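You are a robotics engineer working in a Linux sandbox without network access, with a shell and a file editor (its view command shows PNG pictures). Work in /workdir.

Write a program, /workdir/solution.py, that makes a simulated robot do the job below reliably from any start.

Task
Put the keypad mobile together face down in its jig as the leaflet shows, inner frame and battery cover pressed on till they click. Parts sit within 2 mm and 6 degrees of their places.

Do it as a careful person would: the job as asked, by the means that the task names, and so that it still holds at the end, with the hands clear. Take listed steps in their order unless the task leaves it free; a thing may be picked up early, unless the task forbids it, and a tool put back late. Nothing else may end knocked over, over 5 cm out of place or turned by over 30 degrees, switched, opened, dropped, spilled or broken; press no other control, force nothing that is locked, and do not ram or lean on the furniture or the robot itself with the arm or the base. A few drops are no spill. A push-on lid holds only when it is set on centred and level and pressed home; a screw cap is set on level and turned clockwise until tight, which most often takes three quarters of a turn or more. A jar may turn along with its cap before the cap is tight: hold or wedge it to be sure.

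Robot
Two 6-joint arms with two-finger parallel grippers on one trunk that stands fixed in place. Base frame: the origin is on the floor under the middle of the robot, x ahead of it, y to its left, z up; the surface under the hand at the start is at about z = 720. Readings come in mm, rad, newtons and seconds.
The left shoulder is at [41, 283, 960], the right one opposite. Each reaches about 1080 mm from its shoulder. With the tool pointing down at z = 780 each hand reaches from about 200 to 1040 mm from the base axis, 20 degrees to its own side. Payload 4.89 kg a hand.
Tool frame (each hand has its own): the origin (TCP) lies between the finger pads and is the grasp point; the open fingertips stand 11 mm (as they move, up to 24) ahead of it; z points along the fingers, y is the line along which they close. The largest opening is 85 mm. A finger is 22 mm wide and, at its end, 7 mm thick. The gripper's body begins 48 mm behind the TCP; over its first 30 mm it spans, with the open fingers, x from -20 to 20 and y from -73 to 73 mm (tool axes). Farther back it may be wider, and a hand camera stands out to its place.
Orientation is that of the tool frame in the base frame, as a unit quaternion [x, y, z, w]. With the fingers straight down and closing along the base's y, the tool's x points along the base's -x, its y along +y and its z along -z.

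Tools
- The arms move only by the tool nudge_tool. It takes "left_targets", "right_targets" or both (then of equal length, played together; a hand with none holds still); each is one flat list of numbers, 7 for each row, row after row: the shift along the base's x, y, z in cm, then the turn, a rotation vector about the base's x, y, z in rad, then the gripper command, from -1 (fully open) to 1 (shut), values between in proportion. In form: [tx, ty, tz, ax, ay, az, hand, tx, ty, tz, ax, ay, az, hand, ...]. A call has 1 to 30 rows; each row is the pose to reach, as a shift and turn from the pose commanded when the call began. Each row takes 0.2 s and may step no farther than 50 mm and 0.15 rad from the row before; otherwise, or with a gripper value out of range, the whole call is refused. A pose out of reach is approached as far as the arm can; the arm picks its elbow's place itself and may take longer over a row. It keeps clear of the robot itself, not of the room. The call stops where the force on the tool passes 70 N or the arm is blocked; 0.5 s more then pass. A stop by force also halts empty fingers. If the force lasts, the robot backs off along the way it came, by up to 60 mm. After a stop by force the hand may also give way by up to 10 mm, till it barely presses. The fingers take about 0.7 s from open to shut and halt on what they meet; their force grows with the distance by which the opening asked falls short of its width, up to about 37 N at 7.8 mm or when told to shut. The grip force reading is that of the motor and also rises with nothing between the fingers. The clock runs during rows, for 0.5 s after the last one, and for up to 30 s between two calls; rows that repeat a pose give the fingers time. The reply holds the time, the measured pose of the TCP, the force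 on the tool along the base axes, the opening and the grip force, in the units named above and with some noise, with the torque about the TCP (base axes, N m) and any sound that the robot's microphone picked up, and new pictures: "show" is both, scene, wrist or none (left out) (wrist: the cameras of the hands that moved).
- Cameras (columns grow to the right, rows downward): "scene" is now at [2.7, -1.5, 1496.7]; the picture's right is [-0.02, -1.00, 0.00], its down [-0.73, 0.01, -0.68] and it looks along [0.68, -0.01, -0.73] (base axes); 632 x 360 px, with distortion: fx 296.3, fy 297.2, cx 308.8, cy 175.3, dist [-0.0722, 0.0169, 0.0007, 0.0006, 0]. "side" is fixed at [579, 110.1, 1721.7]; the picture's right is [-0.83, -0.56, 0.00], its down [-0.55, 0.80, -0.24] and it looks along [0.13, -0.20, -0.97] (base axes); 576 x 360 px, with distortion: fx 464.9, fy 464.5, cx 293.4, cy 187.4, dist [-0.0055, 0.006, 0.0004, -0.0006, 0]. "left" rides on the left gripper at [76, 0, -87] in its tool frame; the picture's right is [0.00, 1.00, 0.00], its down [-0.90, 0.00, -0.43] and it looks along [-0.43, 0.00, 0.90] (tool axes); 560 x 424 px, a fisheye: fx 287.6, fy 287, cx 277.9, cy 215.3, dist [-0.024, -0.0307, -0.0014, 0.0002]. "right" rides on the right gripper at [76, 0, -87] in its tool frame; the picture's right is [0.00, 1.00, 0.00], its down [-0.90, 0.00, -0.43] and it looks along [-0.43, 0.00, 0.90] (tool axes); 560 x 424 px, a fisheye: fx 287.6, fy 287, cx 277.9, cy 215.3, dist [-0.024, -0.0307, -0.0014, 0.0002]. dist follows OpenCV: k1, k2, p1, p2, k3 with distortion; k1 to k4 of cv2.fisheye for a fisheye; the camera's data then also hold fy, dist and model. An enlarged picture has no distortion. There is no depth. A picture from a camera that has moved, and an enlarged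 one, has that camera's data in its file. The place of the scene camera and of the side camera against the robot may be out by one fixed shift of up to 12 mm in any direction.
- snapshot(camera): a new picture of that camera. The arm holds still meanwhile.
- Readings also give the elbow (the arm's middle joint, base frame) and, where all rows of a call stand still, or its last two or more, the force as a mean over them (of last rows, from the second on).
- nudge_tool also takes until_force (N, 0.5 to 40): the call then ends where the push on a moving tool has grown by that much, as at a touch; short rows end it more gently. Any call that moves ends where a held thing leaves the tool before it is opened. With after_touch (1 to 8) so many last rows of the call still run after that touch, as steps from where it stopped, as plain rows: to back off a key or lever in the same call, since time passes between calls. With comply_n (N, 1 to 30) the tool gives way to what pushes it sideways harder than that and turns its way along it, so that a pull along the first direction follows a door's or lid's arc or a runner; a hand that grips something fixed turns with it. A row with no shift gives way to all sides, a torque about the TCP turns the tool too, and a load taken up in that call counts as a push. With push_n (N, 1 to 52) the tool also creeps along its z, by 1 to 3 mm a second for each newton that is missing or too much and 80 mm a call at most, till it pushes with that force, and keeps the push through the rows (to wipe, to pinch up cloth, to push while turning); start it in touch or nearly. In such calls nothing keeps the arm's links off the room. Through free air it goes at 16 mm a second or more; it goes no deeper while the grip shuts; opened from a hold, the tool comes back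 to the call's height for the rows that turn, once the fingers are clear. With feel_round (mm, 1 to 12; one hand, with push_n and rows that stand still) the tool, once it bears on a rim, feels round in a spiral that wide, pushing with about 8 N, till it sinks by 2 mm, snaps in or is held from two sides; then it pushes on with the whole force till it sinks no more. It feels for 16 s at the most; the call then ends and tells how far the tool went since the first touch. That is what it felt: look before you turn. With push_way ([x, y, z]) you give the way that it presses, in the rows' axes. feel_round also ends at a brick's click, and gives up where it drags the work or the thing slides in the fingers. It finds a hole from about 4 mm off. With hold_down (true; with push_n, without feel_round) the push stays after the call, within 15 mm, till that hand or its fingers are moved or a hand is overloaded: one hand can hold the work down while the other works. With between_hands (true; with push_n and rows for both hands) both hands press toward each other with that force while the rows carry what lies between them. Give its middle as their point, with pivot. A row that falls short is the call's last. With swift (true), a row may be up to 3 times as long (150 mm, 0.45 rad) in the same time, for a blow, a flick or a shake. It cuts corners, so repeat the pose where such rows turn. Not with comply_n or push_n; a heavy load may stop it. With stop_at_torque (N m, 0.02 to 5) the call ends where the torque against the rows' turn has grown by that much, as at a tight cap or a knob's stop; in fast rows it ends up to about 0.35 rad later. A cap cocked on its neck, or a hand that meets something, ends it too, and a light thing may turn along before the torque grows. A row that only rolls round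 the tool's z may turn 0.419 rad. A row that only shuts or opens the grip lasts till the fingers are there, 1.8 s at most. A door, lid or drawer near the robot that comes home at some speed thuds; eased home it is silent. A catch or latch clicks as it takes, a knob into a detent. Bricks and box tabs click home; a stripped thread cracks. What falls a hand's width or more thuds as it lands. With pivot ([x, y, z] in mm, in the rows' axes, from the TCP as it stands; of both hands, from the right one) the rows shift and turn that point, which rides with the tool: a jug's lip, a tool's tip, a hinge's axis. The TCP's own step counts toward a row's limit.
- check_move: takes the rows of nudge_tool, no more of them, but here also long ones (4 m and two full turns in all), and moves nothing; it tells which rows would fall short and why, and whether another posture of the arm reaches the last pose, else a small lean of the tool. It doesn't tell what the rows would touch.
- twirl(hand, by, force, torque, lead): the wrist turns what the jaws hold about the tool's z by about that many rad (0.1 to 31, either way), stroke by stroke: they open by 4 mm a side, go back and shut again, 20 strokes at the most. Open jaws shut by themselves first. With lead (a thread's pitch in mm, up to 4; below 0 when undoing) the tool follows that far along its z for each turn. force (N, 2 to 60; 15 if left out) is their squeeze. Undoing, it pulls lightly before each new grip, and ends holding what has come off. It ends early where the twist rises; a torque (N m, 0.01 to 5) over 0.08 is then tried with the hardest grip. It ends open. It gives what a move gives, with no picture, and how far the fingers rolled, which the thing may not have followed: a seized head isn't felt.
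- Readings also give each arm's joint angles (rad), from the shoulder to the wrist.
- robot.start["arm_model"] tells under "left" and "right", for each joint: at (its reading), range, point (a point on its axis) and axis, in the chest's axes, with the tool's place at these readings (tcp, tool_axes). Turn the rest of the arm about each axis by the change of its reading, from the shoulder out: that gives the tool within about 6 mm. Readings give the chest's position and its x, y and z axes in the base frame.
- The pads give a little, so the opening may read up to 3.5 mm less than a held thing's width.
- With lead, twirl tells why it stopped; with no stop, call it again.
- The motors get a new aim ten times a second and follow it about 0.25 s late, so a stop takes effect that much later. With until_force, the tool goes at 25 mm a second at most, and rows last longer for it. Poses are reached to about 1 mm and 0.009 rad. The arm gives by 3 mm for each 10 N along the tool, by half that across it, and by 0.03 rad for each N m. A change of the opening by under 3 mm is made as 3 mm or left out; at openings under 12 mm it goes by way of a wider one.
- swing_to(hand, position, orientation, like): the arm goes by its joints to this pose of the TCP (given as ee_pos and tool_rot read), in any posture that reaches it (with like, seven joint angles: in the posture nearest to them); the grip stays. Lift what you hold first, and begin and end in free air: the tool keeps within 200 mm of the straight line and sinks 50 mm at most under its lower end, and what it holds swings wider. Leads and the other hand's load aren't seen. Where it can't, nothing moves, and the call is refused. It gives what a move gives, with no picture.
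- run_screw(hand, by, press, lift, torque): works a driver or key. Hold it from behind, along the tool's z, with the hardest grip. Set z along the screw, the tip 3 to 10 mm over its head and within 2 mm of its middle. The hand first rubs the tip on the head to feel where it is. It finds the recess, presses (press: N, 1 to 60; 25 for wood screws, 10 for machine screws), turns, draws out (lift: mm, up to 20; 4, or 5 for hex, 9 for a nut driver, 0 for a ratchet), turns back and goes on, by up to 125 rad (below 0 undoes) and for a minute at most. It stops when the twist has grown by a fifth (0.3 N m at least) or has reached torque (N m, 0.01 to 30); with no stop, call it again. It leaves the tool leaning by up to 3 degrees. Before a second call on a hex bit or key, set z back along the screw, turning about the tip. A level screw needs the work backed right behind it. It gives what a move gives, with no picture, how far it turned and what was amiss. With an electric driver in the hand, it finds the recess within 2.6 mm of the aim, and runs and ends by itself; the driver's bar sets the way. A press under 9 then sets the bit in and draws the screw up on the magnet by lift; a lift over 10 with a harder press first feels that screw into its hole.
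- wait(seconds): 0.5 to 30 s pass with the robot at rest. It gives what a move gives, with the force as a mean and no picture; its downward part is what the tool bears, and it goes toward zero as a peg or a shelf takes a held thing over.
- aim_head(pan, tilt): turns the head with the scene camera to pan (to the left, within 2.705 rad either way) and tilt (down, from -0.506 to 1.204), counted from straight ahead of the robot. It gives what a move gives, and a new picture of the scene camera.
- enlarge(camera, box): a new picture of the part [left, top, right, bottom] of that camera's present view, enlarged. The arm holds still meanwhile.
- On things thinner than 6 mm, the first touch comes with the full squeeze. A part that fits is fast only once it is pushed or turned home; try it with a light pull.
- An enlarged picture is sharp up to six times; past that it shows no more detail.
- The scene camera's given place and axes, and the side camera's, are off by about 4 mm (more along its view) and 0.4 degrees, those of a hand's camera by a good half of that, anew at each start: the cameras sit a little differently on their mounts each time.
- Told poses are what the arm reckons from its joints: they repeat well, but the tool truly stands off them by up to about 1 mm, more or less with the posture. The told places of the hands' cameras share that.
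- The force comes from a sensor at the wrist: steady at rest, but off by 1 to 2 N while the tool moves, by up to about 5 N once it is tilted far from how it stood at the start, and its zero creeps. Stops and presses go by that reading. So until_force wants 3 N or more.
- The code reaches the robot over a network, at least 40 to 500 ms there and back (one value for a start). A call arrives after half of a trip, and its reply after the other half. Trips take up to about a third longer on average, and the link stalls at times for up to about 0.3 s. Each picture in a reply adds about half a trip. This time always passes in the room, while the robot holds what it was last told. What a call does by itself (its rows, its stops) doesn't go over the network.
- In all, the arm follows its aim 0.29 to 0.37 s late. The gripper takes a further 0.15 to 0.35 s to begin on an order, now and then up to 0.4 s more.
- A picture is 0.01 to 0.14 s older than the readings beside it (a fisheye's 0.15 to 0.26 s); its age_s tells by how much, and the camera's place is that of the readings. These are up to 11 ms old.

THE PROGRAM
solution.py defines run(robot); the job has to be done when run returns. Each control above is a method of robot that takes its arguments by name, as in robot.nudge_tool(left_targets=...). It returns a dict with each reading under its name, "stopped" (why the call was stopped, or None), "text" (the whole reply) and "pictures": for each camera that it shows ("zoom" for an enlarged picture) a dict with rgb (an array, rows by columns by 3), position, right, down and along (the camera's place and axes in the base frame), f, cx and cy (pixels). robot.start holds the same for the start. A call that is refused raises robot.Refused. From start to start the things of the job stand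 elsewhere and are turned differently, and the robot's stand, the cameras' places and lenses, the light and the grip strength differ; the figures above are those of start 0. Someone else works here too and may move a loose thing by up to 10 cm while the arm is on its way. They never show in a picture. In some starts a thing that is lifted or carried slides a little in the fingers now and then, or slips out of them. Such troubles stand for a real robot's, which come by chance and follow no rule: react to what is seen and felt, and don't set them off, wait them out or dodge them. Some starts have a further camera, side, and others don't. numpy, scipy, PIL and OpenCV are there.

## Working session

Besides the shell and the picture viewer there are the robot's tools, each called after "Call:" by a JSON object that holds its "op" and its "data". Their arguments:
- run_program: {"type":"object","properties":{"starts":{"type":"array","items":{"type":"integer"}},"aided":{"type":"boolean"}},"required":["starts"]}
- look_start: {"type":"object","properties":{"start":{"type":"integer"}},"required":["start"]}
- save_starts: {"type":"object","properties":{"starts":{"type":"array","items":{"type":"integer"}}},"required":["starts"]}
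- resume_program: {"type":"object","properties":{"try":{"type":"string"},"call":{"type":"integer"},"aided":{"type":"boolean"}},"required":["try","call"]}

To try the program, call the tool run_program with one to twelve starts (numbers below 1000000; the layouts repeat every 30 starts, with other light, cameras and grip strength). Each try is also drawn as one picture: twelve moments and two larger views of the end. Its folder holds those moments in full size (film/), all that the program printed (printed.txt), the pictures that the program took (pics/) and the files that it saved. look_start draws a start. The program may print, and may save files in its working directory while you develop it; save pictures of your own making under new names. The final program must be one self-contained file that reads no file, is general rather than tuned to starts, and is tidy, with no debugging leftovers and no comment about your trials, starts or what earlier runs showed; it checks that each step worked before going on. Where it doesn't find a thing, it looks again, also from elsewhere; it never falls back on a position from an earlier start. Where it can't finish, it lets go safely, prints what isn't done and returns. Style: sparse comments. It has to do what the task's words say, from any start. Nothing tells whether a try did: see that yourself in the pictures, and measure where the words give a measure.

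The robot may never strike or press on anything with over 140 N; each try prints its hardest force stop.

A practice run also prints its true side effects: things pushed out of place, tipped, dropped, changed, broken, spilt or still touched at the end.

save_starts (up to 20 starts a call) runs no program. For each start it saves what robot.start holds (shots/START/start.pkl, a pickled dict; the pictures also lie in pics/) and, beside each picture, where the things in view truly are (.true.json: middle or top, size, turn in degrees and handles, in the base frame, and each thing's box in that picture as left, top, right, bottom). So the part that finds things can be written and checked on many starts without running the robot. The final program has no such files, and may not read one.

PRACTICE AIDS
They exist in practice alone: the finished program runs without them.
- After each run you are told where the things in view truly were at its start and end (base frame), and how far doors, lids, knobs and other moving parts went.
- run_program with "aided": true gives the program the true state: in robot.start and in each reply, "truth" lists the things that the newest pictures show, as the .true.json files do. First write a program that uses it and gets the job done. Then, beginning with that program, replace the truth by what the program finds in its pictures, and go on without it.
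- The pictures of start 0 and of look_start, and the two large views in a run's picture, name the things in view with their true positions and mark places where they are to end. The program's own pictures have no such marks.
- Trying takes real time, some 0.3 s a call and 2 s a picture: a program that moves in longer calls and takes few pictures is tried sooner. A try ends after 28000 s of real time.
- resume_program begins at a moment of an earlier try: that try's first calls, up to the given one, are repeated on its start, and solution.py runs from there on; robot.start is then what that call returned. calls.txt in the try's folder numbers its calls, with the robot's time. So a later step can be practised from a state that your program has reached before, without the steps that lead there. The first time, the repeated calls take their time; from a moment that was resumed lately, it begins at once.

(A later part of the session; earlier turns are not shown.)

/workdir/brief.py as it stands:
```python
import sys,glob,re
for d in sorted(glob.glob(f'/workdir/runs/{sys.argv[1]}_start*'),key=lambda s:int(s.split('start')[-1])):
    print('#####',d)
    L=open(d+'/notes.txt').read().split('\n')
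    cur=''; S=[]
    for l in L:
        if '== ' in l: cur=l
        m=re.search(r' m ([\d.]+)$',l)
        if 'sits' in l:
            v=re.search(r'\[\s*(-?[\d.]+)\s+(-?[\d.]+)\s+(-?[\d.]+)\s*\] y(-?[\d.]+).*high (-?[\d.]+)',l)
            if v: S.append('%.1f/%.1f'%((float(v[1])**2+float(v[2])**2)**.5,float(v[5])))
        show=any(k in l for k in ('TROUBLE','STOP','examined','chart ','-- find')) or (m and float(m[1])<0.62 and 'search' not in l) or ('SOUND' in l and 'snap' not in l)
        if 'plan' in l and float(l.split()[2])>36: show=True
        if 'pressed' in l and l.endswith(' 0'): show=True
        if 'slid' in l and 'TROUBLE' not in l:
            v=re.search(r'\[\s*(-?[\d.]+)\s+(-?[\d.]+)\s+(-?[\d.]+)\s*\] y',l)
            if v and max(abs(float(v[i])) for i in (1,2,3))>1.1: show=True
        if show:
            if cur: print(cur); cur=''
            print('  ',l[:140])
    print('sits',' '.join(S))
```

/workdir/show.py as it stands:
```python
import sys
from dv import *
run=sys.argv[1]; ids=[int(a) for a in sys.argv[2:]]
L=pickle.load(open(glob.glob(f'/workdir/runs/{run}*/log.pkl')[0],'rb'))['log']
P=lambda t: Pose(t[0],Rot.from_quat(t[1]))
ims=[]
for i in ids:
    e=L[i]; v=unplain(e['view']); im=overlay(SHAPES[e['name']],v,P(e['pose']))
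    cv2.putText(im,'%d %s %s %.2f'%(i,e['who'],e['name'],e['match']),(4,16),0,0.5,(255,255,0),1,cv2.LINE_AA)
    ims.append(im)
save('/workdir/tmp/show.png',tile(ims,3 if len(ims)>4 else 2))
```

Call:
{"op": "run_program", "data": {"starts": [1,2,3,4,5,6]}}

```text
start 1: the program ran to its end; ended at 649 s after 283 calls; force stops 0; side effects: none; picture: runs/024_start1/film.png
truly, at the start (base frame, mm): blue front shell middle [693.0, -237.0, 725.0], turned -161.0 degrees; red earpiece middle [638.0, 27.0, 722.0], turned 41.0 degrees; silver charging socket middle [832.0, 88.0, 722.0], turned -64.0 degrees; white display middle [733.0, 18.0, 722.0], turned 144.0 degrees; grey keypad middle [913.0, 78.0, 723.0], turned 36.0 degrees; green main board middle [909.0, -84.0, 730.0], turned -79.0 degrees; yellow torch lamp middle [751.0, -328.0, 723.0], turned 57.0 degrees; black phone camera middle [693.0, -97.0, 723.0], turned 68.0 degrees; gold vibration motor middle [881.0, -323.0, 723.0], turned -23.0 degrees; orange ringer middle [637.0, -73.0, 723.0], turned -70.0 degrees; keypad mobile battery middle [870.0, -201.0, 723.0], turned -106.0 degrees; grey inner frame middle [560.0, -108.0, 725.0], turned -93.0 degrees; blue battery cover middle [723.0, 167.0, 724.0], turned 167.0 degrees; return label middle [823.0, 255.0, 795.0], turned -90.0 degrees; brown mailer right inner wall middle [672.0, 317.0, 721.0], turned to 0.0 degrees (shut 90.0, open 0.0); brown mailer right wall top middle [672.0, 349.0, 721.0], turned to 0.0 degrees (shut 90.0, open 0.0)
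truly, at the end (base frame, mm): blue front shell middle [790.0, -81.0, 741.0], turned -90.0 degrees; red earpiece middle [790.0, -27.0, 740.0], turned 90.0 degrees; silver charging socket middle [791.0, -135.0, 740.0], turned -90.0 degrees; white display middle [733.0, 18.0, 722.0], turned 144.0 degrees; grey keypad middle [913.0, 78.0, 723.0], turned 36.0 degrees; green main board middle [909.0, -84.0, 730.0], turned -79.0 degrees; yellow torch lamp middle [751.0, -328.0, 723.0], turned 57.0 degrees; black phone camera middle [693.0, -97.0, 723.0], turned 68.0 degrees; gold vibration motor middle [881.0, -323.0, 723.0], turned -23.0 degrees; orange ringer middle [637.0, -73.0, 723.0], turned -70.0 degrees; keypad mobile battery middle [870.0, -201.0, 723.0], turned -106.0 degrees; grey inner frame middle [560.0, -108.0, 725.0], turned -93.0 degrees; blue battery cover middle [723.0, 167.0, 724.0], turned 167.0 degrees; brown mailer front wall middle [586.0, 510.0, 721.0], turned to 0.0 degrees (shut 90.0, open 0.0); brown mailer left front ear middle [587.0, 630.0, 721.0], turned to -0.0 degrees (shut 90.0, open 0.0); brown mailer right front ear middle [587.0, 390.0, 721.0], turned to -0.0 degrees (shut 90.0, open 0.0)
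truly, parts that move: brown mailer right inner wall turns from 90 (shut) to 0 (open) degrees: 0 at the start, 0 to 0 on the way, 0 at the end; brown mailer right wall top turns from 90 (shut) to 0 (open) degrees: 0 at the start, 0 to 0 on the way, 0 at the end; brown mailer right lid wing turns from 90 (shut) to 0 (open) degrees: 0 at the start, 0 to 0 on the way, 0 at the end; brown mailer front wall turns from 90 (shut) to 0 (open) degrees: 0 at the start, 0 to 0 on the way, 0 at the end; brown mailer left front ear turns from 90 (shut) to 0 (open) degrees: -0 at the start, -0 to -0 on the way, -0 at the end; brown mailer right front ear turns from 90 (shut) to 0 (open) degrees: -0 at the start, -0 to -0 on the way, -0 at the end
Trying again, as the charging socket does not sit in its place.
Trying again, as the fingers missed the charging socket.
Trying again, as the fingers missed the charging socket.
Trying again, as the fingers missed the charging socket.
Trying again, as the fingers missed the charging socket.
Trying again, as the fingers missed the charging socket.
Trying again, as the fingers missed the charging socket.
Trying again, as the fingers missed the charging socket.
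Trying again, as the fingers missed the charging socket.
Trying again, as the fingers missed the charging socket.
Trying again, as the fingers missed the charging socket.
Trying again, as the fingers missed the charging socket.
Stopped, as the charging socket could not be fitted. Not fitted: charging socket, display, keypad, main board, inner frame, camera, vibration motor, torch lamp, ringer, battery, battery cover
real 703s cpu 92s

start 2: the program ran to its end; ended at 829 s after 383 calls; force stops 0; side effects: none; picture: runs/024_start2/film.png
truly, at the start (base frame, mm): blue front shell middle [747.0, -59.0, 725.0], turned 31.0 degrees; red earpiece middle [942.0, 190.0, 722.0], turned -142.0 degrees; silver charging socket middle [645.0, 174.0, 722.0], turned -68.0 degrees; white display middle [818.0, 121.0, 722.0], turned 126.0 degrees; grey keypad middle [943.0, 329.0, 723.0], turned -33.0 degrees; green main board middle [1010.0, 84.0, 730.0], turned -95.0 degrees; yellow torch lamp middle [830.0, 243.0, 723.0], turned 52.0 degrees; black phone camera middle [713.0, 24.0, 723.0], turned -6.0 degrees; gold vibration motor middle [766.0, 219.0, 723.0], turned 23.0 degrees; orange ringer middle [990.0, 176.0, 723.0], turned -100.0 degrees; keypad mobile battery middle [733.0, 96.0, 723.0], turned -71.0 degrees; grey inner frame middle [771.0, 341.0, 725.0], turned -88.0 degrees; blue battery cover middle [636.0, 272.0, 724.0], turned -85.0 degrees; brown mailer right inner wall middle [772.0, 517.0, 721.0], turned to 0.0 degrees (shut 90.0, open 0.0); brown mailer right front ear middle [687.0, 590.0, 721.0], turned to -0.0 degrees (shut 90.0, open 0.0); brown mailer right wall top middle [772.0, 549.0, 721.0], turned to 0.0 degrees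 (shut 90.0, open 0.0)
truly, at the end (base frame, mm): blue front shell middle [890.0, 120.0, 741.0], turned -90.0 degrees; red earpiece middle [890.0, 174.0, 740.0], turned 90.0 degrees; silver charging socket middle [891.0, 65.0, 740.0], turned -90.0 degrees; white display middle [890.0, 145.0, 740.0], turned -90.0 degrees; grey keypad middle [890.0, 97.0, 740.0], turned -90.0 degrees; green main board middle [830.0, -70.0, 722.0], turned -104.0 degrees; yellow torch lamp middle [830.0, 243.0, 723.0], turned 52.0 degrees; black phone camera middle [713.0, 24.0, 723.0], turned -6.0 degrees; gold vibration motor middle [766.0, 219.0, 723.0], turned 23.0 degrees; orange ringer middle [990.0, 176.0, 723.0], turned -100.0 degrees; keypad mobile battery middle [733.0, 96.0, 723.0], turned -71.0 degrees; grey inner frame middle [771.0, 341.0, 725.0], turned -88.0 degrees; blue battery cover middle [636.0, 272.0, 724.0], turned -85.0 degrees; brown mailer right front ear middle [687.0, 590.0, 721.0], turned to -0.0 degrees (shut 90.0, open 0.0)
truly, parts that move: brown mailer right inner wall turns from 90 (shut) to 0 (open) degrees: 0 at the start, 0 to 0 on the way, 0 at the end; brown mailer right front ear turns from 90 (shut) to 0 (open) degrees: -0 at the start, -0 to -0 on the way, -0 at the end; brown mailer right wall top turns from 90 (shut) to 0 (open) degrees: 0 at the start, 0 to 0 on the way, 0 at the end
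Trying again, as the left arm was stopped (stopped in row 11 (left hand): the held thing left the tool; the commanded pose is now the measured one).
Trying again, as the fingers missed the main board.
Trying again, as the fingers missed the main board.
Trying again, as the fingers missed the main board.
Trying again, as the fingers missed the main board.
Trying again, as the fingers missed the main board.
Trying again, as the fingers missed the main board.
Trying again, as the left arm was stopped (stopped in row 1 (left hand): the held thing left the tool; the commanded pose is now the measured one).
Trying again, as the left arm was stopped (stopped in row 3 (left hand): the held thing left the tool; the commanded pose is now the measured one).
Trying again, as the main board is not seen between the fingers.
Trying again, as the main board is not seen between the fingers.
Stopped, as the main board could not be fitted. Not fitted: main board, inner frame, camera, vibration motor, torch lamp, ringer, battery, battery cover
real 919s cpu 144s

start 3: the program ran to its end; ended at 770 s after 348 calls; force stops 0; side effects: none; picture: runs/024_start3/film.png
truly, at the start (base frame, mm): blue front shell middle [774.0, 81.0, 725.0], turned -110.0 degrees; red earpiece middle [906.0, -92.0, 722.0], turned 13.0 degrees; silver charging socket middle [960.0, 182.0, 722.0], turned -84.0 degrees; white display middle [763.0, -35.0, 722.0], turned -142.0 degrees; grey keypad middle [769.0, 225.0, 723.0], turned 103.0 degrees; green main board middle [916.0, 70.0, 730.0], turned -77.0 degrees; yellow torch lamp middle [915.0, -53.0, 723.0], turned -108.0 degrees; black phone camera middle [726.0, -177.0, 723.0], turned -7.0 degrees; gold vibration motor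 middle [752.0, -126.0, 723.0], turned -28.0 degrees; orange ringer middle [811.0, -226.0, 723.0], turned -158.0 degrees; keypad mobile battery middle [977.0, -260.0, 723.0], turned 45.0 degrees; grey inner frame middle [626.0, -107.0, 725.0], turned 4.0 degrees; blue battery cover middle [648.0, 29.0, 724.0], turned 65.0 degrees; return label middle [873.0, 305.0, 795.0], turned -90.0 degrees; brown mailer right inner wall middle [722.0, 367.0, 721.0], turned to 0.0 degrees (shut 90.0, open 0.0); brown mailer right wall top middle [722.0, 399.0, 721.0], turned to 0.0 degrees (shut 90.0, open 0.0)
truly, at the end (base frame, mm): blue front shell middle [832.0, -26.0, 744.0], turned -80.0 degrees; red earpiece middle [700.0, -40.0, 724.0], turned 155.0 degrees; silver charging socket middle [960.0, 182.0, 722.0], turned -84.0 degrees; white display middle [763.0, -35.0, 722.0], turned -142.0 degrees; grey keypad middle [769.0, 225.0, 723.0], turned 103.0 degrees; green main board middle [916.0, 70.0, 730.0], turned -77.0 degrees; yellow torch lamp middle [915.0, -53.0, 723.0], turned -108.0 degrees; black phone camera middle [726.0, -177.0, 723.0], turned -7.0 degrees; gold vibration motor middle [752.0, -126.0, 723.0], turned -28.0 degrees; orange ringer middle [811.0, -226.0, 723.0], turned -158.0 degrees; keypad mobile battery middle [977.0, -260.0, 723.0], turned 45.0 degrees; grey inner frame middle [626.0, -107.0, 725.0], turned 4.0 degrees; blue battery cover middle [648.0, 29.0, 724.0], turned 65.0 degrees; brown mailer front wall middle [636.0, 560.0, 721.0], turned to 0.0 degrees (shut 90.0, open 0.0); brown mailer right front ear middle [637.0, 440.0, 721.0], turned to -0.0 degrees (shut 90.0, open 0.0); brown mailer left front ear middle [637.0, 680.0, 721.0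], turned to -0.0 degrees (shut 90.0, open 0.0)
truly, parts that move: brown mailer right inner wall turns from 90 (shut) to 0 (open) degrees: 0 at the start, 0 to 0 on the way, 0 at the end; brown mailer right wall top turns from 90 (shut) to 0 (open) degrees: 0 at the start, 0 to 0 on the way, 0 at the end; brown mailer front wall turns from 90 (shut) to 0 (open) degrees: 0 at the start, 0 to 0 on the way, 0 at the end; brown mailer right front ear turns from 90 (shut) to 0 (open) degrees: -0 at the start, -0 to -0 on the way, -0 at the end; brown mailer left front ear turns from 90 (shut) to 0 (open) degrees: -0 at the start, -0 to -0 on the way, -0 at the end; brown mailer right outer wall turns from 90 (shut) to 0 (open) degrees: -0 at the start, -0 to -0 on the way, -0 at the end
Trying again, as the earpiece does not sit in its place.
Trying again, as the fingers are held up beside the earpiece.
Trying again, as the fingers are held up beside the earpiece.
Trying again, as the earpiece has slid in the fingers.
Trying again, as the earpiece is not where it was.
Trying again, as the fingers are held up beside the earpiece.
Trying again, as the earpiece is not where it was.
Trying again, as the earpiece is not to be seen.
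Trying again, as the earpiece has slid in the fingers.
Trying again, as the earpiece is held up over its seat.
Trying again, as the earpiece is not where it was.
Stopped, as the earpiece could not be fitted. Not fitted: earpiece, charging socket, display, keypad, main board, inner frame, camera, vibration motor, torch lamp, ringer, battery, battery cover
real 1053s cpu 338s

start 4: the program ran to its end; ended at 788 s after 325 calls; force stops 0; side effects: none; picture: runs/024_start4/film.png
truly, at the start (base frame, mm): blue front shell middle [691.0, 56.0, 725.0], turned -122.0 degrees; red earpiece middle [742.0, -69.0, 722.0], turned 152.0 degrees; silver charging socket middle [600.0, -61.0, 722.0], turned 74.0 degrees; white display middle [789.0, 208.0, 722.0], turned 70.0 degrees; grey keypad middle [938.0, 223.0, 723.0], turned -87.0 degrees; green main board middle [962.0, 119.0, 730.0], turned -102.0 degrees; yellow torch lamp middle [825.0, -83.0, 723.0], turned -113.0 degrees; black phone camera middle [868.0, 182.0, 723.0], turned -21.0 degrees; gold vibration motor middle [868.0, -110.0, 723.0], turned -29.0 degrees; orange ringer middle [749.0, -142.0, 723.0], turned -131.0 degrees; keypad mobile battery middle [822.0, -133.0, 723.0], turned 91.0 degrees; grey inner frame middle [962.0, -71.0, 725.0], turned 112.0 degrees; blue battery cover middle [671.0, 244.0, 724.0], turned -116.0 degrees; brown mailer right inner wall middle [722.0, 467.0, 721.0], turned to 0.0 degrees (shut 90.0, open 0.0); return label middle [873.0, 405.0, 795.0], turned -90.0 degrees; brown mailer right wall top middle [722.0, 499.0, 721.0], turned to 0.0 degrees (shut 90.0, open 0.0)
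truly, at the end (base frame, mm): blue front shell middle [840.0, 69.0, 741.0], turned -90.0 degrees; red earpiece middle [839.0, 123.0, 740.0], turned -90.0 degrees; silver charging socket middle [840.0, 15.0, 740.0], turned -90.0 degrees; white display middle [839.0, 94.0, 740.0], turned -90.0 degrees; grey keypad middle [840.0, 47.0, 740.0], turned -90.0 degrees; green main board middle [945.0, 118.0, 722.0], turned -89.0 degrees; yellow torch lamp middle [825.0, -83.0, 723.0], turned -113.0 degrees; black phone camera middle [868.0, 182.0, 723.0], turned -21.0 degrees; gold vibration motor middle [868.0, -110.0, 723.0], turned -29.0 degrees; orange ringer middle [749.0, -142.0, 723.0], turned -131.0 degrees; keypad mobile battery middle [822.0, -133.0, 723.0], turned 91.0 degrees; grey inner frame middle [962.0, -71.0, 725.0], turned 112.0 degrees; blue battery cover middle [671.0, 244.0, 724.0], turned -116.0 degrees; brown mailer right front ear middle [637.0, 540.0, 721.0], turned to -0.0 degrees (shut 90.0, open 0.0); brown mailer front wall middle [636.0, 660.0, 721.0], turned to 0.0 degrees (shut 90.0, open 0.0); brown mailer right outer wall middle [722.0, 532.0, 721.0], turned to -0.0 degrees (shut 90.0, open 0.0)
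truly, parts that move: brown mailer right inner wall turns from 90 (shut) to 0 (open) degrees: 0 at the start, 0 to 0 on the way, 0 at the end; brown mailer right wall top turns from 90 (shut) to 0 (open) degrees: 0 at the start, 0 to 0 on the way, 0 at the end; brown mailer right front ear turns from 90 (shut) to 0 (open) degrees: -0 at the start, -0 to -0 on the way, -0 at the end; brown mailer front wall turns from 90 (shut) to 0 (open) degrees: 0 at the start, 0 to 0 on the way, 0 at the end; brown mailer right outer wall turns from 90 (shut) to 0 (open) degrees: -0 at the start, -0 to -0 on the way, -0 at the end
Trying again, as the fingers missed the main board.
Trying again, as the main board is not where it was.
Trying again, as the fingers are held up beside the main board.
Trying again, as the main board is not where it was.
Trying again, as the main board is not where it was.
Trying again, as the fingers are held up beside the main board.
Trying again, as the fingers are held up beside the main board.
Trying again, as the main board is not where it was.
Trying again, as the fingers are held up beside the main board.
Trying again, as the main board is not where it was.
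Trying again, as the fingers are held up beside the main board.
Trying again, as the main board is not where it was.
Stopped, as the main board could not be fitted. Not fitted: main board, inner frame, camera, vibration motor, torch lamp, ringer, battery, battery cover
real 944s cpu 221s

start 5: the program ran to its end; ended at 1032 s after 525 calls; force stops 4, the hardest at 100 N; side effects: none; picture: runs/024_start5/film.png
truly, at the start (base frame, mm): blue front shell middle [752.0, -8.0, 725.0], turned -93.0 degrees; red earpiece middle [610.0, -65.0, 722.0], turned 10.0 degrees; silver charging socket middle [624.0, 132.0, 722.0], turned -29.0 degrees; white display middle [586.0, -2.0, 722.0], turned -76.0 degrees; grey keypad middle [916.0, 95.0, 723.0], turned -156.0 degrees; green main board middle [935.0, -24.0, 730.0], turned -68.0 degrees; yellow torch lamp middle [880.0, -187.0, 723.0], turned 54.0 degrees; black phone camera middle [844.0, -224.0, 723.0], turned -79.0 degrees; orange ringer middle [632.0, -123.0, 723.0], turned 177.0 degrees; keypad mobile battery middle [815.0, -338.0, 723.0], turned 37.0 degrees; grey inner frame middle [686.0, -258.0, 725.0], turned 34.0 degrees; blue battery cover middle [675.0, 90.0, 724.0], turned -90.0 degrees; return label middle [873.0, 255.0, 795.0], turned -90.0 degrees; brown mailer right inner wall middle [722.0, 317.0, 721.0], turned to 0.0 degrees (shut 90.0, open 0.0); brown mailer right wall top middle [722.0, 349.0, 721.0], turned to 0.0 degrees (shut 90.0, open 0.0); brown mailer right front ear middle [637.0, 390.0, 721.0], turned to -0.0 degrees (shut 90.0, open 0.0)
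truly, at the end (base frame, mm): blue front shell middle [840.0, -80.0, 741.0], turned -90.0 degrees; red earpiece middle [840.0, -26.0, 740.0], turned 90.0 degrees; silver charging socket middle [840.0, -135.0, 740.0], turned -90.0 degrees; white display middle [840.0, -56.0, 740.0], turned -91.0 degrees; grey keypad middle [840.0, -103.0, 740.0], turned -91.0 degrees; green main board middle [840.0, -81.0, 745.0], turned -91.0 degrees; yellow torch lamp middle [880.0, -187.0, 723.0], turned 54.0 degrees; black phone camera middle [724.0, -93.0, 726.0], turned 72.0 degrees; orange ringer middle [632.0, -123.0, 723.0], turned 177.0 degrees; keypad mobile battery middle [815.0, -338.0, 723.0], turned 37.0 degrees; grey inner frame middle [840.0, -80.0, 745.0], turned -90.0 degrees; blue battery cover middle [675.0, 90.0, 724.0], turned -90.0 degrees; return label middle [873.0, 255.0, 795.0], turned -90.0 degrees; label feeder middle [916.0, 255.0, 757.0], turned -90.0 degrees; brown mailer right inner wall middle [722.0, 317.0, 721.0], turned to 0.0 degrees (shut 90.0, open 0.0); brown mailer right back ear middle [807.0, 390.0, 721.0], turned to 0.0 degrees (shut 90.0, open 0.0)
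truly, parts that move: brown mailer right inner wall turns from 90 (shut) to 0 (open) degrees: 0 at the start, 0 to 0 on the way, 0 at the end; brown mailer right wall top turns from 90 (shut) to 0 (open) degrees: 0 at the start, 0 to 0 on the way, 0 at the end; brown mailer right front ear turns from 90 (shut) to 0 (open) degrees: -0 at the start, -0 to -0 on the way, -0 at the end; brown mailer right back ear turns from 90 (shut) to 0 (open) degrees: 0 at the start, 0 to 0 on the way, 0 at the end; brown mailer front wall turns from 90 (shut) to 0 (open) degrees: 0 at the start, 0 to 0 on the way, 0 at the end; brown mailer left front ear turns from 90 (shut) to 0 (open) degrees: -0 at the start, -0 to -0 on the way, -0 at the end; brown mailer right outer wall turns from 90 (shut) to 0 (open) degrees: -0 at the start, -0 to -0 on the way, -0 at the end; brown mailer right lid wing turns from 90 (shut) to 0 (open) degrees: 0 at the start, 0 to 0 on the way, 0 at the end
Trying again, as the camera does not sit in its place.
Trying again, as the camera does not sit in its place.
Trying again, as the fingers missed the camera.
Trying again, as the left arm was stopped (stopped in row 5 (left hand): the held thing left the tool; the commanded pose is now the measured one).
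Trying again, as the camera is not to be seen.
Trying again, as the left arm was stopped (stopped in row 2 (left hand): the force on the tool passed its limit at 80 N (the readings are from after the stop); the commanded pose is now the measured one).
Trying again, as the left arm was stopped (stopped in row 2 (left hand): the force on the tool passed its limit at 79 N (the readings are from after the stop); the commanded pose is now the measured one).
Trying again, as the camera is not where it was.
Trying again, as the left arm was stopped (stopped in row 3 (left hand): the force on the tool passed its limit at 70 N (the readings are from after the stop); the commanded pose is now the measured one).
Trying again, as the left arm was stopped (stopped in row 2 (left hand): the force on the tool passed its limit at 100 N (the readings are from after the stop); the commanded pose is now the measured one).
Stopped, as the camera could not be fitted. Not fitted: camera, vibration motor, torch lamp, ringer, battery, battery cover
Traceback (most recent call last):
  File "solution.py", line 1405, in run
    (_resumed if RESUME else _run)(_Robot(robot))
    ~~~~~~~~~~~~~~~~~~~~~~~~~~~~~~^^^^^^^^^^^^^^^
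  File "solution.py", line 1304, in run
    job.park(arm)
    ~~~~~~~~^^^^^
  File "solution.py", line 899, in park
    self.rise(arm)
    ~~~~~~~~~^^^^^
  File "solution.py", line 896, in rise
    arm.go(Pose([*arm.aim.p[:2], TRAVEL], arm.aim.r), hold=0)
    ~~~~~~^^^^^^^^^^^^^^^^^^^^^^^^^^^^^^^^^^^^^^^^^^^^^^^^^^^
  File "solution.py", line 651, in go
    raise Trouble(f'the {self.side} arm was stopped ({stopped})')
<run_path>.Trouble: the left arm was stopped (stopped in row 1 (left hand): the held thing left the tool; the commanded pose is now the measured one)

real 1196s cpu 208s

start 6: the program ran to its end; ended at 1006 s after 559 calls; force stops 0; side effects: none; picture: runs/024_start6/film.png
truly, at the start (base frame, mm): blue front shell middle [639.0, 115.0, 725.0], turned -105.0 degrees; red earpiece middle [551.0, -68.0, 722.0], turned 140.0 degrees; silver charging socket middle [493.0, 184.0, 722.0], turned -170.0 degrees; white display middle [761.0, 221.0, 722.0], turned 103.0 degrees; grey keypad middle [630.0, -30.0, 723.0], turned -111.0 degrees; green main board middle [835.0, 90.0, 730.0], turned -90.0 degrees; yellow torch lamp middle [881.0, 165.0, 723.0], turned -114.0 degrees; black phone camera middle [871.0, -162.0, 723.0], turned 149.0 degrees; gold vibration motor middle [810.0, -173.0, 723.0], turned -151.0 degrees; orange ringer middle [582.0, -129.0, 723.0], turned 11.0 degrees; keypad mobile battery middle [753.0, -147.0, 723.0], turned -15.0 degrees; grey inner frame middle [653.0, -161.0, 725.0], turned -87.0 degrees; blue battery cover middle [672.0, 274.0, 724.0], turned 102.0 degrees; return label middle [773.0, 405.0, 795.0], turned -90.0 degrees; brown mailer right inner wall middle [622.0, 467.0, 721.0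], turned to 0.0 degrees (shut 90.0, open 0.0); label feeder middle [816.0, 405.0, 757.0], turned -90.0 degrees
truly, at the end (base frame, mm): blue front shell middle [740.0, 70.0, 741.0], turned -90.0 degrees; red earpiece middle [740.0, 124.0, 740.0], turned -90.0 degrees; silver charging socket middle [739.0, 15.0, 740.0], turned -90.0 degrees; white display middle [740.0, 95.0, 740.0], turned -90.0 degrees; grey keypad middle [740.0, 47.0, 740.0], turned -90.0 degrees; green main board middle [740.0, 70.0, 745.0], turned -90.0 degrees; yellow torch lamp middle [739.0, 125.0, 751.0], turned -89.0 degrees; black phone camera middle [740.0, 110.0, 751.0], turned -180.0 degrees; gold vibration motor middle [739.0, 74.0, 751.0], turned -153.0 degrees; orange ringer middle [740.0, 92.0, 751.0], turned 90.0 degrees; keypad mobile battery middle [739.0, 38.0, 751.0], turned -90.0 degrees; grey inner frame middle [740.0, 70.0, 745.0], turned -90.0 degrees; blue battery cover middle [740.0, 70.0, 752.0], turned -90.0 degrees; brown mailer right front ear middle [537.0, 540.0, 721.0], turned to -0.0 degrees (shut 90.0, open 0.0); brown mailer front wall middle [536.0, 660.0, 721.0], turned to 0.0 degrees (shut 90.0, open 0.0); brown mailer right outer wall middle [622.0, 532.0, 721.0], turned to -0.0 degrees (shut 90.0, open 0.0)
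truly, parts that move: brown mailer right inner wall turns from 90 (shut) to 0 (open) degrees: 0 at the start, 0 to 0 on the way, 0 at the end; brown mailer right front ear turns from 90 (shut) to 0 (open) degrees: -0 at the start, -0 to -0 on the way, -0 at the end; brown mailer front wall turns from 90 (shut) to 0 (open) degrees: 0 at the start, 0 to 0 on the way, 0 at the end; brown mailer right outer wall turns from 90 (shut) to 0 (open) degrees: -0 at the start, -0 to -0 on the way, -0 at the end; brown mailer right wall top turns from 90 (shut) to 0 (open) degrees: 0 at the start, 0 to 0 on the way, 0 at the end
Trying again, as the left arm was stopped (stopped in row 2 (left hand): the held thing left the tool; the commanded pose is now the measured one).
Trying again, as the inner frame is not where it was.
Trying again, as the left arm was stopped (stopped in row 8 (left hand): the held thing left the tool; the commanded pose is now the measured one).
Trying again, as the right arm was stopped (stopped in row 6 (right hand): the held thing left the tool; the commanded pose is now the measured one).
The mobile is assembled.
real 1162s cpu 188s
```

```bash
cd /workdir; python brief.py 024 2>&1 | cut -c1-130 | head -120
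```

```text
##### /workdir/runs/024_start1
   [39] chart 205s missing [] jig [790.05 -80.27 720.  ] y-90.1 t0.0
[47] == front shell
   [63] slid [-0.77 -0.16  1.36] y-0.0 t0.1
[102] == charging socket
   [138] TROUBLE the charging socket does not sit in its place
   [138] -- find charging socket
   [151] examined charging socket [ 790.09 -135.92  741.9 ] y-90.3 t1.4 0.77 0.93
   [160] TROUBLE the fingers missed the charging socket
   [175] TROUBLE the fingers missed the charging socket
   [175] plan 36.36 left False q 1 lean -2.00 shift 0.00 skew 0.00
   [187] TROUBLE the fingers missed the charging socket
   [197] TROUBLE the fingers missed the charging socket
   [197] plan 44.18 right False q 3 lean 0.00 shift 0.00 skew 0.00
   [209] TROUBLE the fingers missed the charging socket
   [209] plan 42.00 right False q 1 lean 0.00 shift 0.00 skew 0.00
   [224] TROUBLE the fingers missed the charging socket
   [224] plan 44.40 left False q 1 lean -2.00 shift 0.00 skew 0.00
   [234] TROUBLE the fingers missed the charging socket
   [234] plan 43.40 left False q 3 lean 2.00 shift 0.00 skew 0.00
   [246] TROUBLE the fingers missed the charging socket
   [246] plan 55.89 right False q 1 lean 0.00 shift 0.00 skew 0.00
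   [259] TROUBLE the fingers missed the charging socket
   [259] plan 54.00 right False q 3 lean 0.00 shift 0.00 skew 0.00
   [269] TROUBLE the fingers missed the charging socket
   [269] plan 60.95 left False q 1 lean -2.00 shift 0.00 skew 0.00
   [280] TROUBLE the fingers missed the charging socket
sits 0.1/0.4 0.3/0.2 0.8/1.5 0.2/1.5 0.7/1.5
##### /workdir/runs/024_start2
   [39] chart 202s missing [] jig [890.42 120.37 720.  ] y-89.9 t0.0
[138] == display
   [150]   STOP stopped in row 11 (left hand): the held thing left the tool; the commanded pose is now the measured one
   [150] TROUBLE the left arm was stopped (stopped in row 11 (left hand): the held thing left the tool; the commanded pose is now 
   [153] -- find display
   [164] examined display [839.88 128.08 725.75] y-179.9 t15.7 0.97 0.88
[247] == main board
   [247] plan 73.15 left True q 2 lean 32.00 shift 0.00 skew 35.00
   [262] TROUBLE the fingers missed the main board
   [262] plan 78.12 left True q 0 lean -32.00 shift 0.00 skew 35.00
   [272] TROUBLE the fingers missed the main board
   [272] plan 78.64 left True q 2 lean 38.00 shift 0.00 skew 25.00
   [282] TROUBLE the fingers missed the main board
   [282] plan 84.56 left True q 0 lean -38.00 shift 0.00 skew 25.00
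   [292] TROUBLE the fingers missed the main board
   [292] plan 88.31 left True q 2 lean 34.00 shift 0.00 skew 25.00
   [302] TROUBLE the fingers missed the main board
   [302] plan 92.12 left True q 0 lean -32.00 shift 0.00 skew 25.00
   [312] TROUBLE the fingers missed the main board
   [312] plan 97.98 left True q 2 lean 30.00 shift 0.00 skew 25.00
   [321]   STOP stopped in row 1 (left hand): the held thing left the tool; the commanded pose is now the measured one
   [321] TROUBLE the left arm was stopped (stopped in row 1 (left hand): the held thing left the tool; the commanded pose is now t
   [321] plan 98.56 left True q 0 lean -38.00 shift 0.00 skew 15.00
   [322]   STOP stopped in row 3 (left hand): the held thing left the tool; the commanded pose is now the measured one
   [322] TROUBLE the left arm was stopped (stopped in row 3 (left hand): the held thing left the tool; the commanded pose is now t
   [322] plan 104.64 left True q 2 lean 38.00 shift 0.00 skew 15.00
   [336]   spot#55 in_hand main board [1017.7   105.61  728.4 ] y-60.5 t0.0 d [-0.77  1.45  0.  ] m 0.21
   [336] TROUBLE the main board is not seen between the fingers
   [367]   spot#60 in_hand main board [890.32 125.77 755.92] y-89.6 t0.2 d [ 0.24  4.6  -0.08] m 0.41
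   [367] TROUBLE the main board is not seen between the fingers
sits 0.2/0.6 0.4/0.3 0.5/0.3 0.3/0.8 0.5/-0.3
##### /workdir/runs/024_start3
   [39] chart 199s missing [] jig [839.79 -29.98 720.  ] y-90.0 t0.0
[78] == earpiece
   [116] TROUBLE the earpiece does not sit in its place
   [116] -- find earpiece
   [127] examined earpiece [839.51  22.8  740.23] y-89.9 t17.6 0.84 0.91
   [134] TROUBLE the fingers are held up beside the earpiece
   [141] TROUBLE the fingers are held up beside the earpiece
   [179] slid [2.31 0.36 0.01] y-0.0 t0.0
   [179] TROUBLE the earpiece has slid in the fingers
   [192]   spot#36 aim_at earpiece [699.32 -40.55 720.  ] y-90.0 t0.0 d [-0.47 -0.57 -0.  ] m 0.51
   [192] TROUBLE the earpiece is not where it was
   [192] -- find earpiece
   [200]   spot#40 examine earpiece [700.47 -39.06 721.82] y-88.2 t4.4 d [1.05 0.02 1.51] m 0.40
   [204]   spot#41 examine earpiece [700.32 -39.11 718.27] y-89.8 t5.2 d [ 0.9  -0.02 -2.04] m 0.47
   [204] examined earpiece [700.2  -39.48 719.63] y-90.2 t9.8 0.50 0.91
   [209]   spot#42 aim_at earpiece [699.93 -38.43 719.85] y-89.9 t9.8 d [-0.27  1.05  0.22] m 0.56
   [211] TROUBLE the fingers are held up beside the earpiece
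   [216]   spot#43 aim_at earpiece [699.47 -39.51 719.64] y-90.2 t9.8 d [-0.46 -1.09 -0.17] m 0.38
   [216] TROUBLE the earpiece is not where it was
   [216] -- find earpiece
   [224]   spot#47 examine earpiece [700.49 -39.48 720.83] y-88.8 t2.9 d [ 0.99 -1.14  0.68] m 0.37
   [228]   spot#48 examine earpiece [700.49 -39.35 718.69] y-89.7 t8.7 d [ 0.99 -1.01 -1.46] m 0.52
   [228] examined earpiece [700.43 -39.6  719.51] y-90.1 t9.3 0.49 0.91
   [243] chart 64s missing ['earpiece'] jig [839.79 -29.98 720.  ] y-90.0 t0.0
   [260] chart 62s missing ['earpiece'] jig [839.79 -29.98 720.  ] y-90.0 t0.0
   [274] chart 61s missing ['earpiece'] jig [839.79 -29.98 720.  ] y-90.0 t0.0
   [274] TROUBLE the earpiece is not to be seen
   [274] -- find earpiece
   [288] chart 61s missing [] jig [839.79 -29.98 720.  ] y-90.0 t0.0
   [291]   spot#52 aim_at earpiece [699.29 -39.39 720.04] y90.0 t0.0 d [0.29 0.61 0.04] m 0.57
   [303] slid [-2.32 -0.01  0.01] y-0.8 t0.0
   [303] TROUBLE the earpiece has slid in the fingers
   [316]   spot#56 aim_at earpiece [700.15 -41.47 720.01] y90.3 t0.0 d [ 0.36 -1.49  0.01] m 0.60
   [332] TROUBLE the earpiece is held up over its seat
   [345]   spot#60 aim_at earpiece [700.31 -38.91 720.04] y-90.2 t0.0 d [0.52 1.07 0.04] m 0.47
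   [345] TROUBLE the earpiece is not where it was
sits 0.3/0.3 1.1/2.4 0.9/2.4 0.5/2.4
##### /workdir/runs/024_start4
   [39] chart 194s missing [] jig [839.89  70.14 720.  ] y-90.0 t0.0
[47] == front shell
   [57]   spot#9 in_hand front shell [690.81  55.44 720.01] y-122.4 t0.1 d [0.19 0.08 0.01] m 0.58
[131] == display
   [140]   spot#27 in_hand display [788.65 206.66 719.99] y70.2 t0.1 d [-0.3  -0.65  0.  ] m 0.52
[187] == main board
   [187] plan 49.59 left True q 2 lean 26.00 shift 0.00 skew 15.00
   [198] TROUBLE the fingers missed the main board
   [198] plan 53.57 left True q 0 lean -26.00 shift 0.00 skew 15.00
   [203]   spot#39 aim_at main board [971.4  109.7  728.01] y92.1 t0.0 d [ 9.35 -9.5   0.01] m 0.33
   [203] TROUBLE the main board is not where it was
   [203] -- find main board
   [210]   spot#44 examine main board [944.91 118.54 721.7 ] y91.2 t0.1 d [0.36 0.15 0.  ] m 0.58
   [214]   spot#45 examine main board [944.51 118.09 721.76] y91.2 t0.1 d [-0.04 -0.3   0.06] m 0.59
   [214] examined main board [944.97 118.47 721.39] y91.2 t0.3 0.50 0.79
   [218]   spot#46 examine main board [944.59 118.13 722.16] y91.2 t0.1 d [ 1.47  0.27 -4.35] m 0.57
   [222]   spot#47 examine main board [944.43 118.22 722.  ] y91.1 t0.2 d [ 1.31  0.36 -4.51] m 0.58
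   [222] examined main board [944.54 118.18 722.07] y91.1 t0.2 0.59 0.79
   [222] plan 56.50 left True q 2 lean -20.00 shift 30.00 skew 0.00
   [229] TROUBLE the fingers are held up beside the main board
   [229] plan 58.24 left True q 0 lean 20.00 shift -30.00 skew 0.00
```

```bash
cd /workdir && sed -n '/== charging/,/\[160\]/p' runs/024_start1/notes.txt | cut -c1-140; python show.py 024_start1 24 26 28 32 33 34
```

```text
[102] == charging socket
[102] plan 4.30 left True q 0 lean 0.00 shift -7.50 skew 0.00
[107]   spot#20 aim_at charging socket [832.56  87.85 719.96] y-63.9 t0.0 d [-0.44 -0.15 -0.04] m 0.92
[112] gripped 14.10 h 1.02 floor 719.76
[113]   spot#21 in_hand charging socket [832.46  87.58 719.77] y-63.5 t0.0 d [-0.   -0.12  0.  ] m 1.00
[118]   spot#22 sight jig [790.02 -79.89 720.21] y-90.1 t0.0 d [-0.03  0.38  0.21] m 1.00
[118]   guide [-0.16  0.46  0.08] y-0.0 t0.0 0.82
[120]   spot#23 in_hand charging socket [ 790.37 -134.7   752.92] y-90.1 t0.2 d [0.03 0.03 0.03] m 0.92
[120] slid [-0.03  0.03  0.03] y0.1 t0.0
[122] proud charging socket [0.03 0.11 1.43]
[131]   spot#24 sight jig [789.79 -79.73 720.06] y-90.1 t0.0 d [-0.26  0.53  0.06] m 1.00
[131]   guide [-0.05 -0.14 -0.03] y-0.0 t0.0 0.25
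[131]   spot#25 check charging socket [ 790.16 -134.    739.02] y-90.6 t0.1 d [ 0.42  0.73 -0.02] m 0.91
[131] sits charging socket [-0.73  0.42  1.47] y-0.6 t0.1 high 1.48 m 0.91
[134]   spot#26 sight jig [789.93 -79.94 720.26] y-90.1 t0.0 d [-0.12  0.33  0.26] m 1.00
[134]   guide [-0.23  0.65  0.31] y0.0 t0.0 0.81
[134]   spot#27 check charging socket [ 790.5  -134.87  739.53] y-90.5 t0.1 d [-0.03 -0.16 -0.03] m 0.94
[134] sits charging socket [ 0.16 -0.03  1.45] y-0.4 t0.1 high 1.48 m 0.94
[138]   spot#28 sight jig [789.66 -80.09 720.17] y-90.1 t0.0 d [-0.39  0.18  0.17] m 1.00
[138]   guide [-0.38  0.63  0.19] y0.0 t0.0 0.88
[138]   spot#29 check charging socket [ 790.19 -134.02  739.31] y-90.0 t0.0 d [-0.03  0.69 -0.05] m 0.91
[138] sits charging socket [-0.69 -0.03  1.43] y0.0 t0.0 high 1.48 m 0.91
[138] TROUBLE the charging socket does not sit in its place
[138] -- find charging socket
[144]   spot#30 search charging socket [ 793.19 -134.76  720.43] y-90.2 t0.3 d [ 2.81 -0.03  0.43] m 0.67
[144]   spot#31 search charging socket [ 792.3  -134.77  727.3 ] y-90.2 t3.0 d [  2.25 -54.5   -0.5 ] m 0.64
[144]   spot#32 search charging socket [ 790.39 -134.75  736.61] y-90.2 t1.9 d [  0.34 -54.48  -2.89] m 0.60
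[147]   spot#33 examine charging socket [ 792.49 -141.71  723.57] y-91.5 t15.5 d [-0.7  -6.95  3.14] m 0.75
[151]   spot#34 examine charging socket [ 792.49 -128.21  724.91] y-89.1 t14.9 d [-0.71  6.55  4.48] m 0.74
[151] examined charging socket [ 790.09 -135.92  741.9 ] y-90.3 t1.4 0.77 0.93
[151] plan 30.00 right False q 1 lean 0.00 shift 0.00 skew 0.00
[155]   spot#35 aim_at charging socket [ 788.81 -134.72  741.82] y-89.8 t1.4 d [-1.27  1.2  -0.08] m 0.84
[159] gripped 0.00 h 1.14 floor 741.74
[160] TROUBLE the fingers missed the charging socket
```

View /workdir/tmp/show.png

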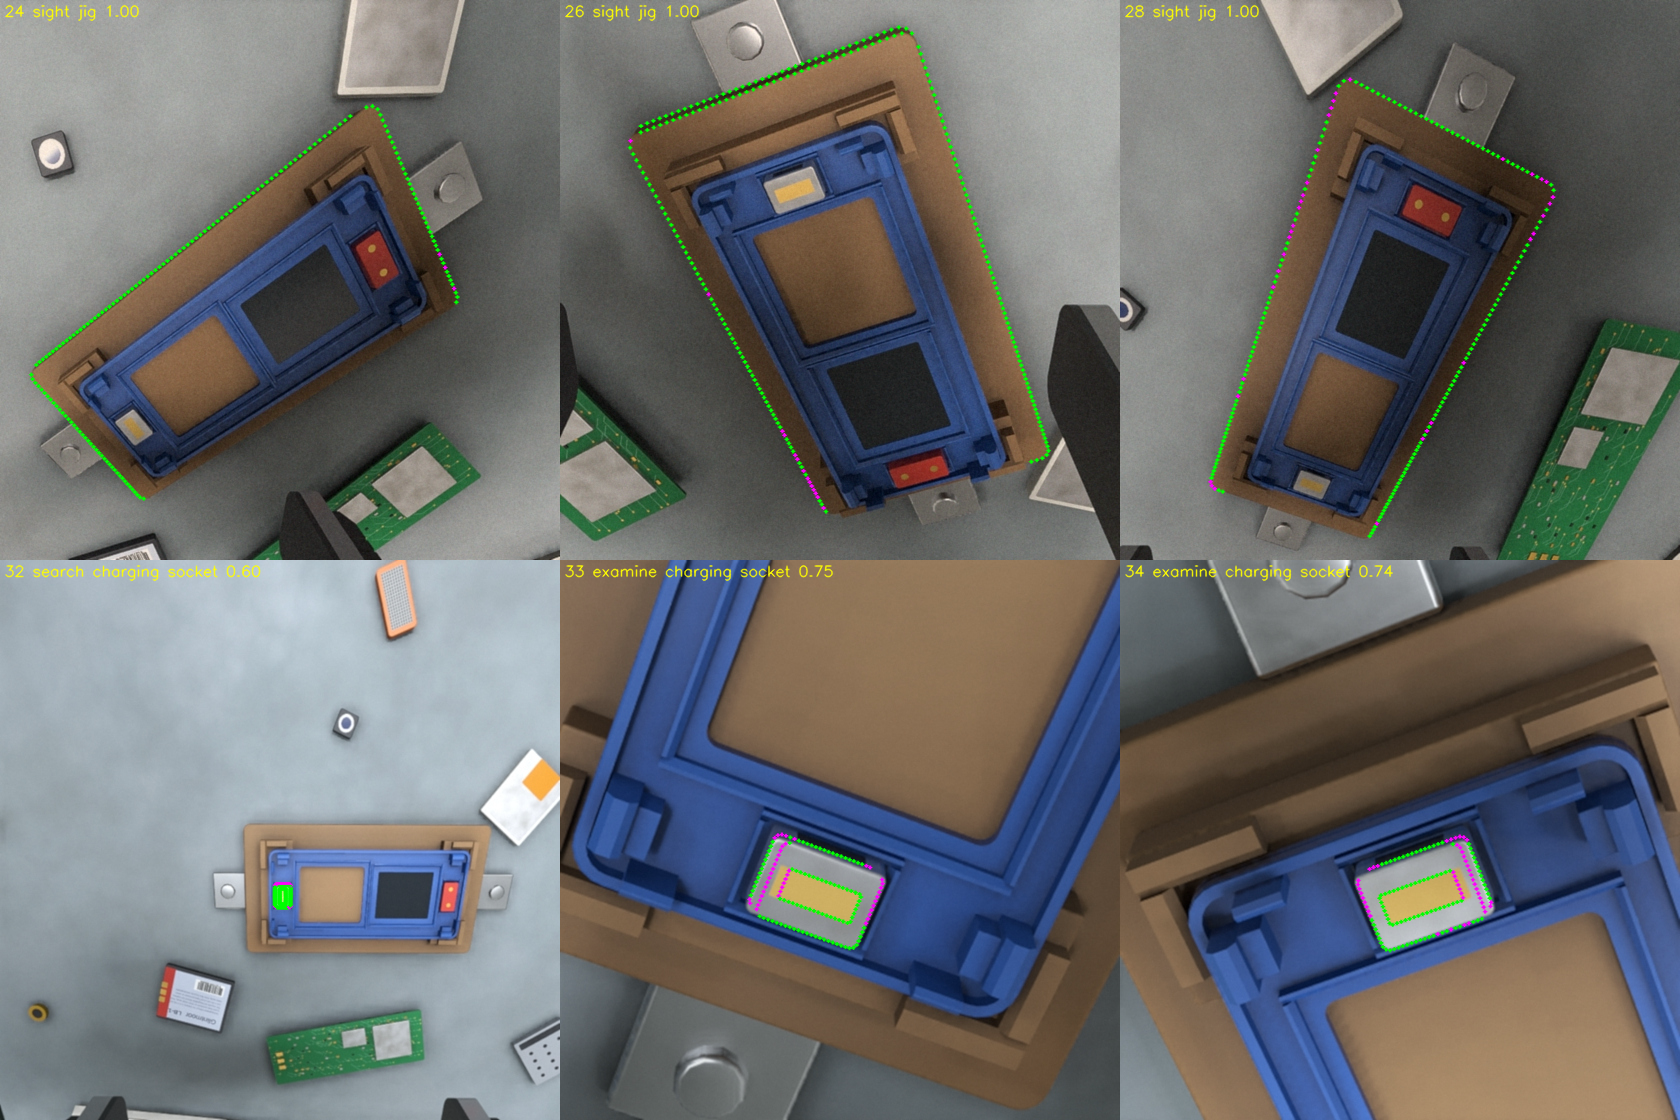

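```bash
cd /workdir && sed -n '/== earpiece/,/\[192\]/p' runs/024_start3/notes.txt | cut -c1-130 | grep -v 'sight\|guide'; python show.py 024_start3 17 19 27 31 33 36
```

```text
[78] == earpiece
[78] plan 13.79 right True q 0 lean 0.00 shift -7.50 skew 0.00
[82]   spot#14 aim_at earpiece [907.03 -91.8  720.03] y12.9 t0.0 d [2.03 1.2  0.03] m 1.00
[88] gripped 18.00 h 1.17 floor 719.90
[89]   spot#15 in_hand earpiece [907.09 -91.53 719.9 ] y13.0 t0.0 d [ 0.61  0.4  -0.  ] m 1.00
[96]   spot#17 in_hand earpiece [839.16  25.03 753.  ] y89.8 t0.1 d [-0.1   0.09  0.01] m 0.94
[96] slid [0.09 0.1  0.01] y-0.1 t0.0
[100] proud earpiece [ 0.11 -0.19  1.82]
[109]   spot#19 check earpiece [839.58  23.18 740.7 ] y-89.7 t0.0 d [ 0.18 -1.11 -0.01] m 0.68
[109] sits earpiece [1.11 0.18 2.39] y0.3 t0.0 high 2.40 m 0.68
[112]   spot#21 check earpiece [839.27  23.29 740.33] y-90.0 t0.1 d [ 0.01 -0.85 -0.02] m 0.72
[112] sits earpiece [0.85 0.01 2.38] y-0.0 t0.0 high 2.40 m 0.72
[116]   spot#23 check earpiece [839.85  24.58 740.34] y-89.7 t0.1 d [-0.03  0.51  0.  ] m 0.74
[116] sits earpiece [-0.51 -0.02  2.4 ] y0.3 t0.0 high 2.40 m 0.74
[116] TROUBLE the earpiece does not sit in its place
[116] -- find earpiece
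[120]   spot#24 search earpiece [844.14  24.97 720.38] y-90.3 t0.2 d [4.56 0.62 0.38] m 0.78
[120]   spot#25 search earpiece [841.84  23.61 729.7 ] y-90.2 t8.6 d [ 2.05 53.59  1.9 ] m 1.00
[120]   spot#26 search earpiece [838.99  23.14 739.78] y-89.9 t5.9 d [-0.8  53.12  0.28] m 0.99
[123]   spot#27 examine earpiece [840.44  20.79 735.96] y-89.8 t19.5 d [-1.4  -2.82  6.26] m 0.94
[127]   spot#28 examine earpiece [840.58  25.47 734.23] y-90.3 t13.0 d [-1.25  1.86  4.53] m 0.88
[127] examined earpiece [839.51  22.8  740.23] y-89.9 t17.6 0.84 0.91
[127] plan 31.00 left False q 1 lean 0.00 shift 0.00 skew 0.00
[132]   spot#29 aim_at earpiece [839.45  22.8  740.25] y-89.8 t17.6 d [-0.06  0.    0.02] m 0.80
[134] TROUBLE the fingers are held up beside the earpiece
[134] plan 30.00 left False q 3 lean 0.00 shift 0.00 skew 0.00
[139]   spot#30 aim_at earpiece [839.89  22.89 740.18] y-89.8 t17.6 d [ 0.44  0.1  -0.06] m 0.97
[141] TROUBLE the fingers are held up beside the earpiece
[141] plan 35.20 right False q 1 lean -6.00 shift 0.00 skew 0.00
[147]   spot#31 aim_at earpiece [839.66  22.81 740.22] y-89.9 t17.6 d [-0.24 -0.09  0.02] m 0.94
[155] gripped 6.40 h 2.62 floor 740.42
[162] plan 13.37 right True q 2 lean 0.00 shift -7.50 skew 0.00
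[166]   spot#32 aim_at earpiece [700.67 -39.89 720.02] y-88.8 t0.0 d [0.89 0.09 0.02] m 0.62
[171] gripped 18.00 h 1.07 floor 719.83
[172]   spot#33 in_hand earpiece [699.74 -41.42 719.83] y-88.0 t0.0 d [-0.43 -1.48 -0.  ] m 0.80
[179]   spot#35 in_hand earpiece [839.62  22.37 753.24] y-89.8 t0.2 d [ 0.37 -2.3   0.01] m 0.90
[179] slid [2.31 0.36 0.01] y-0.0 t0.0
[179] TROUBLE the earpiece has slid in the fingers
[187] plan 14.34 left True q 0 lean 0.00 shift -7.50 skew 0.00
[192]   spot#36 aim_at earpiece [699.32 -40.55 720.  ] y-90.0 t0.0 d [-0.47 -0.57 -0.  ] m 0.51
```

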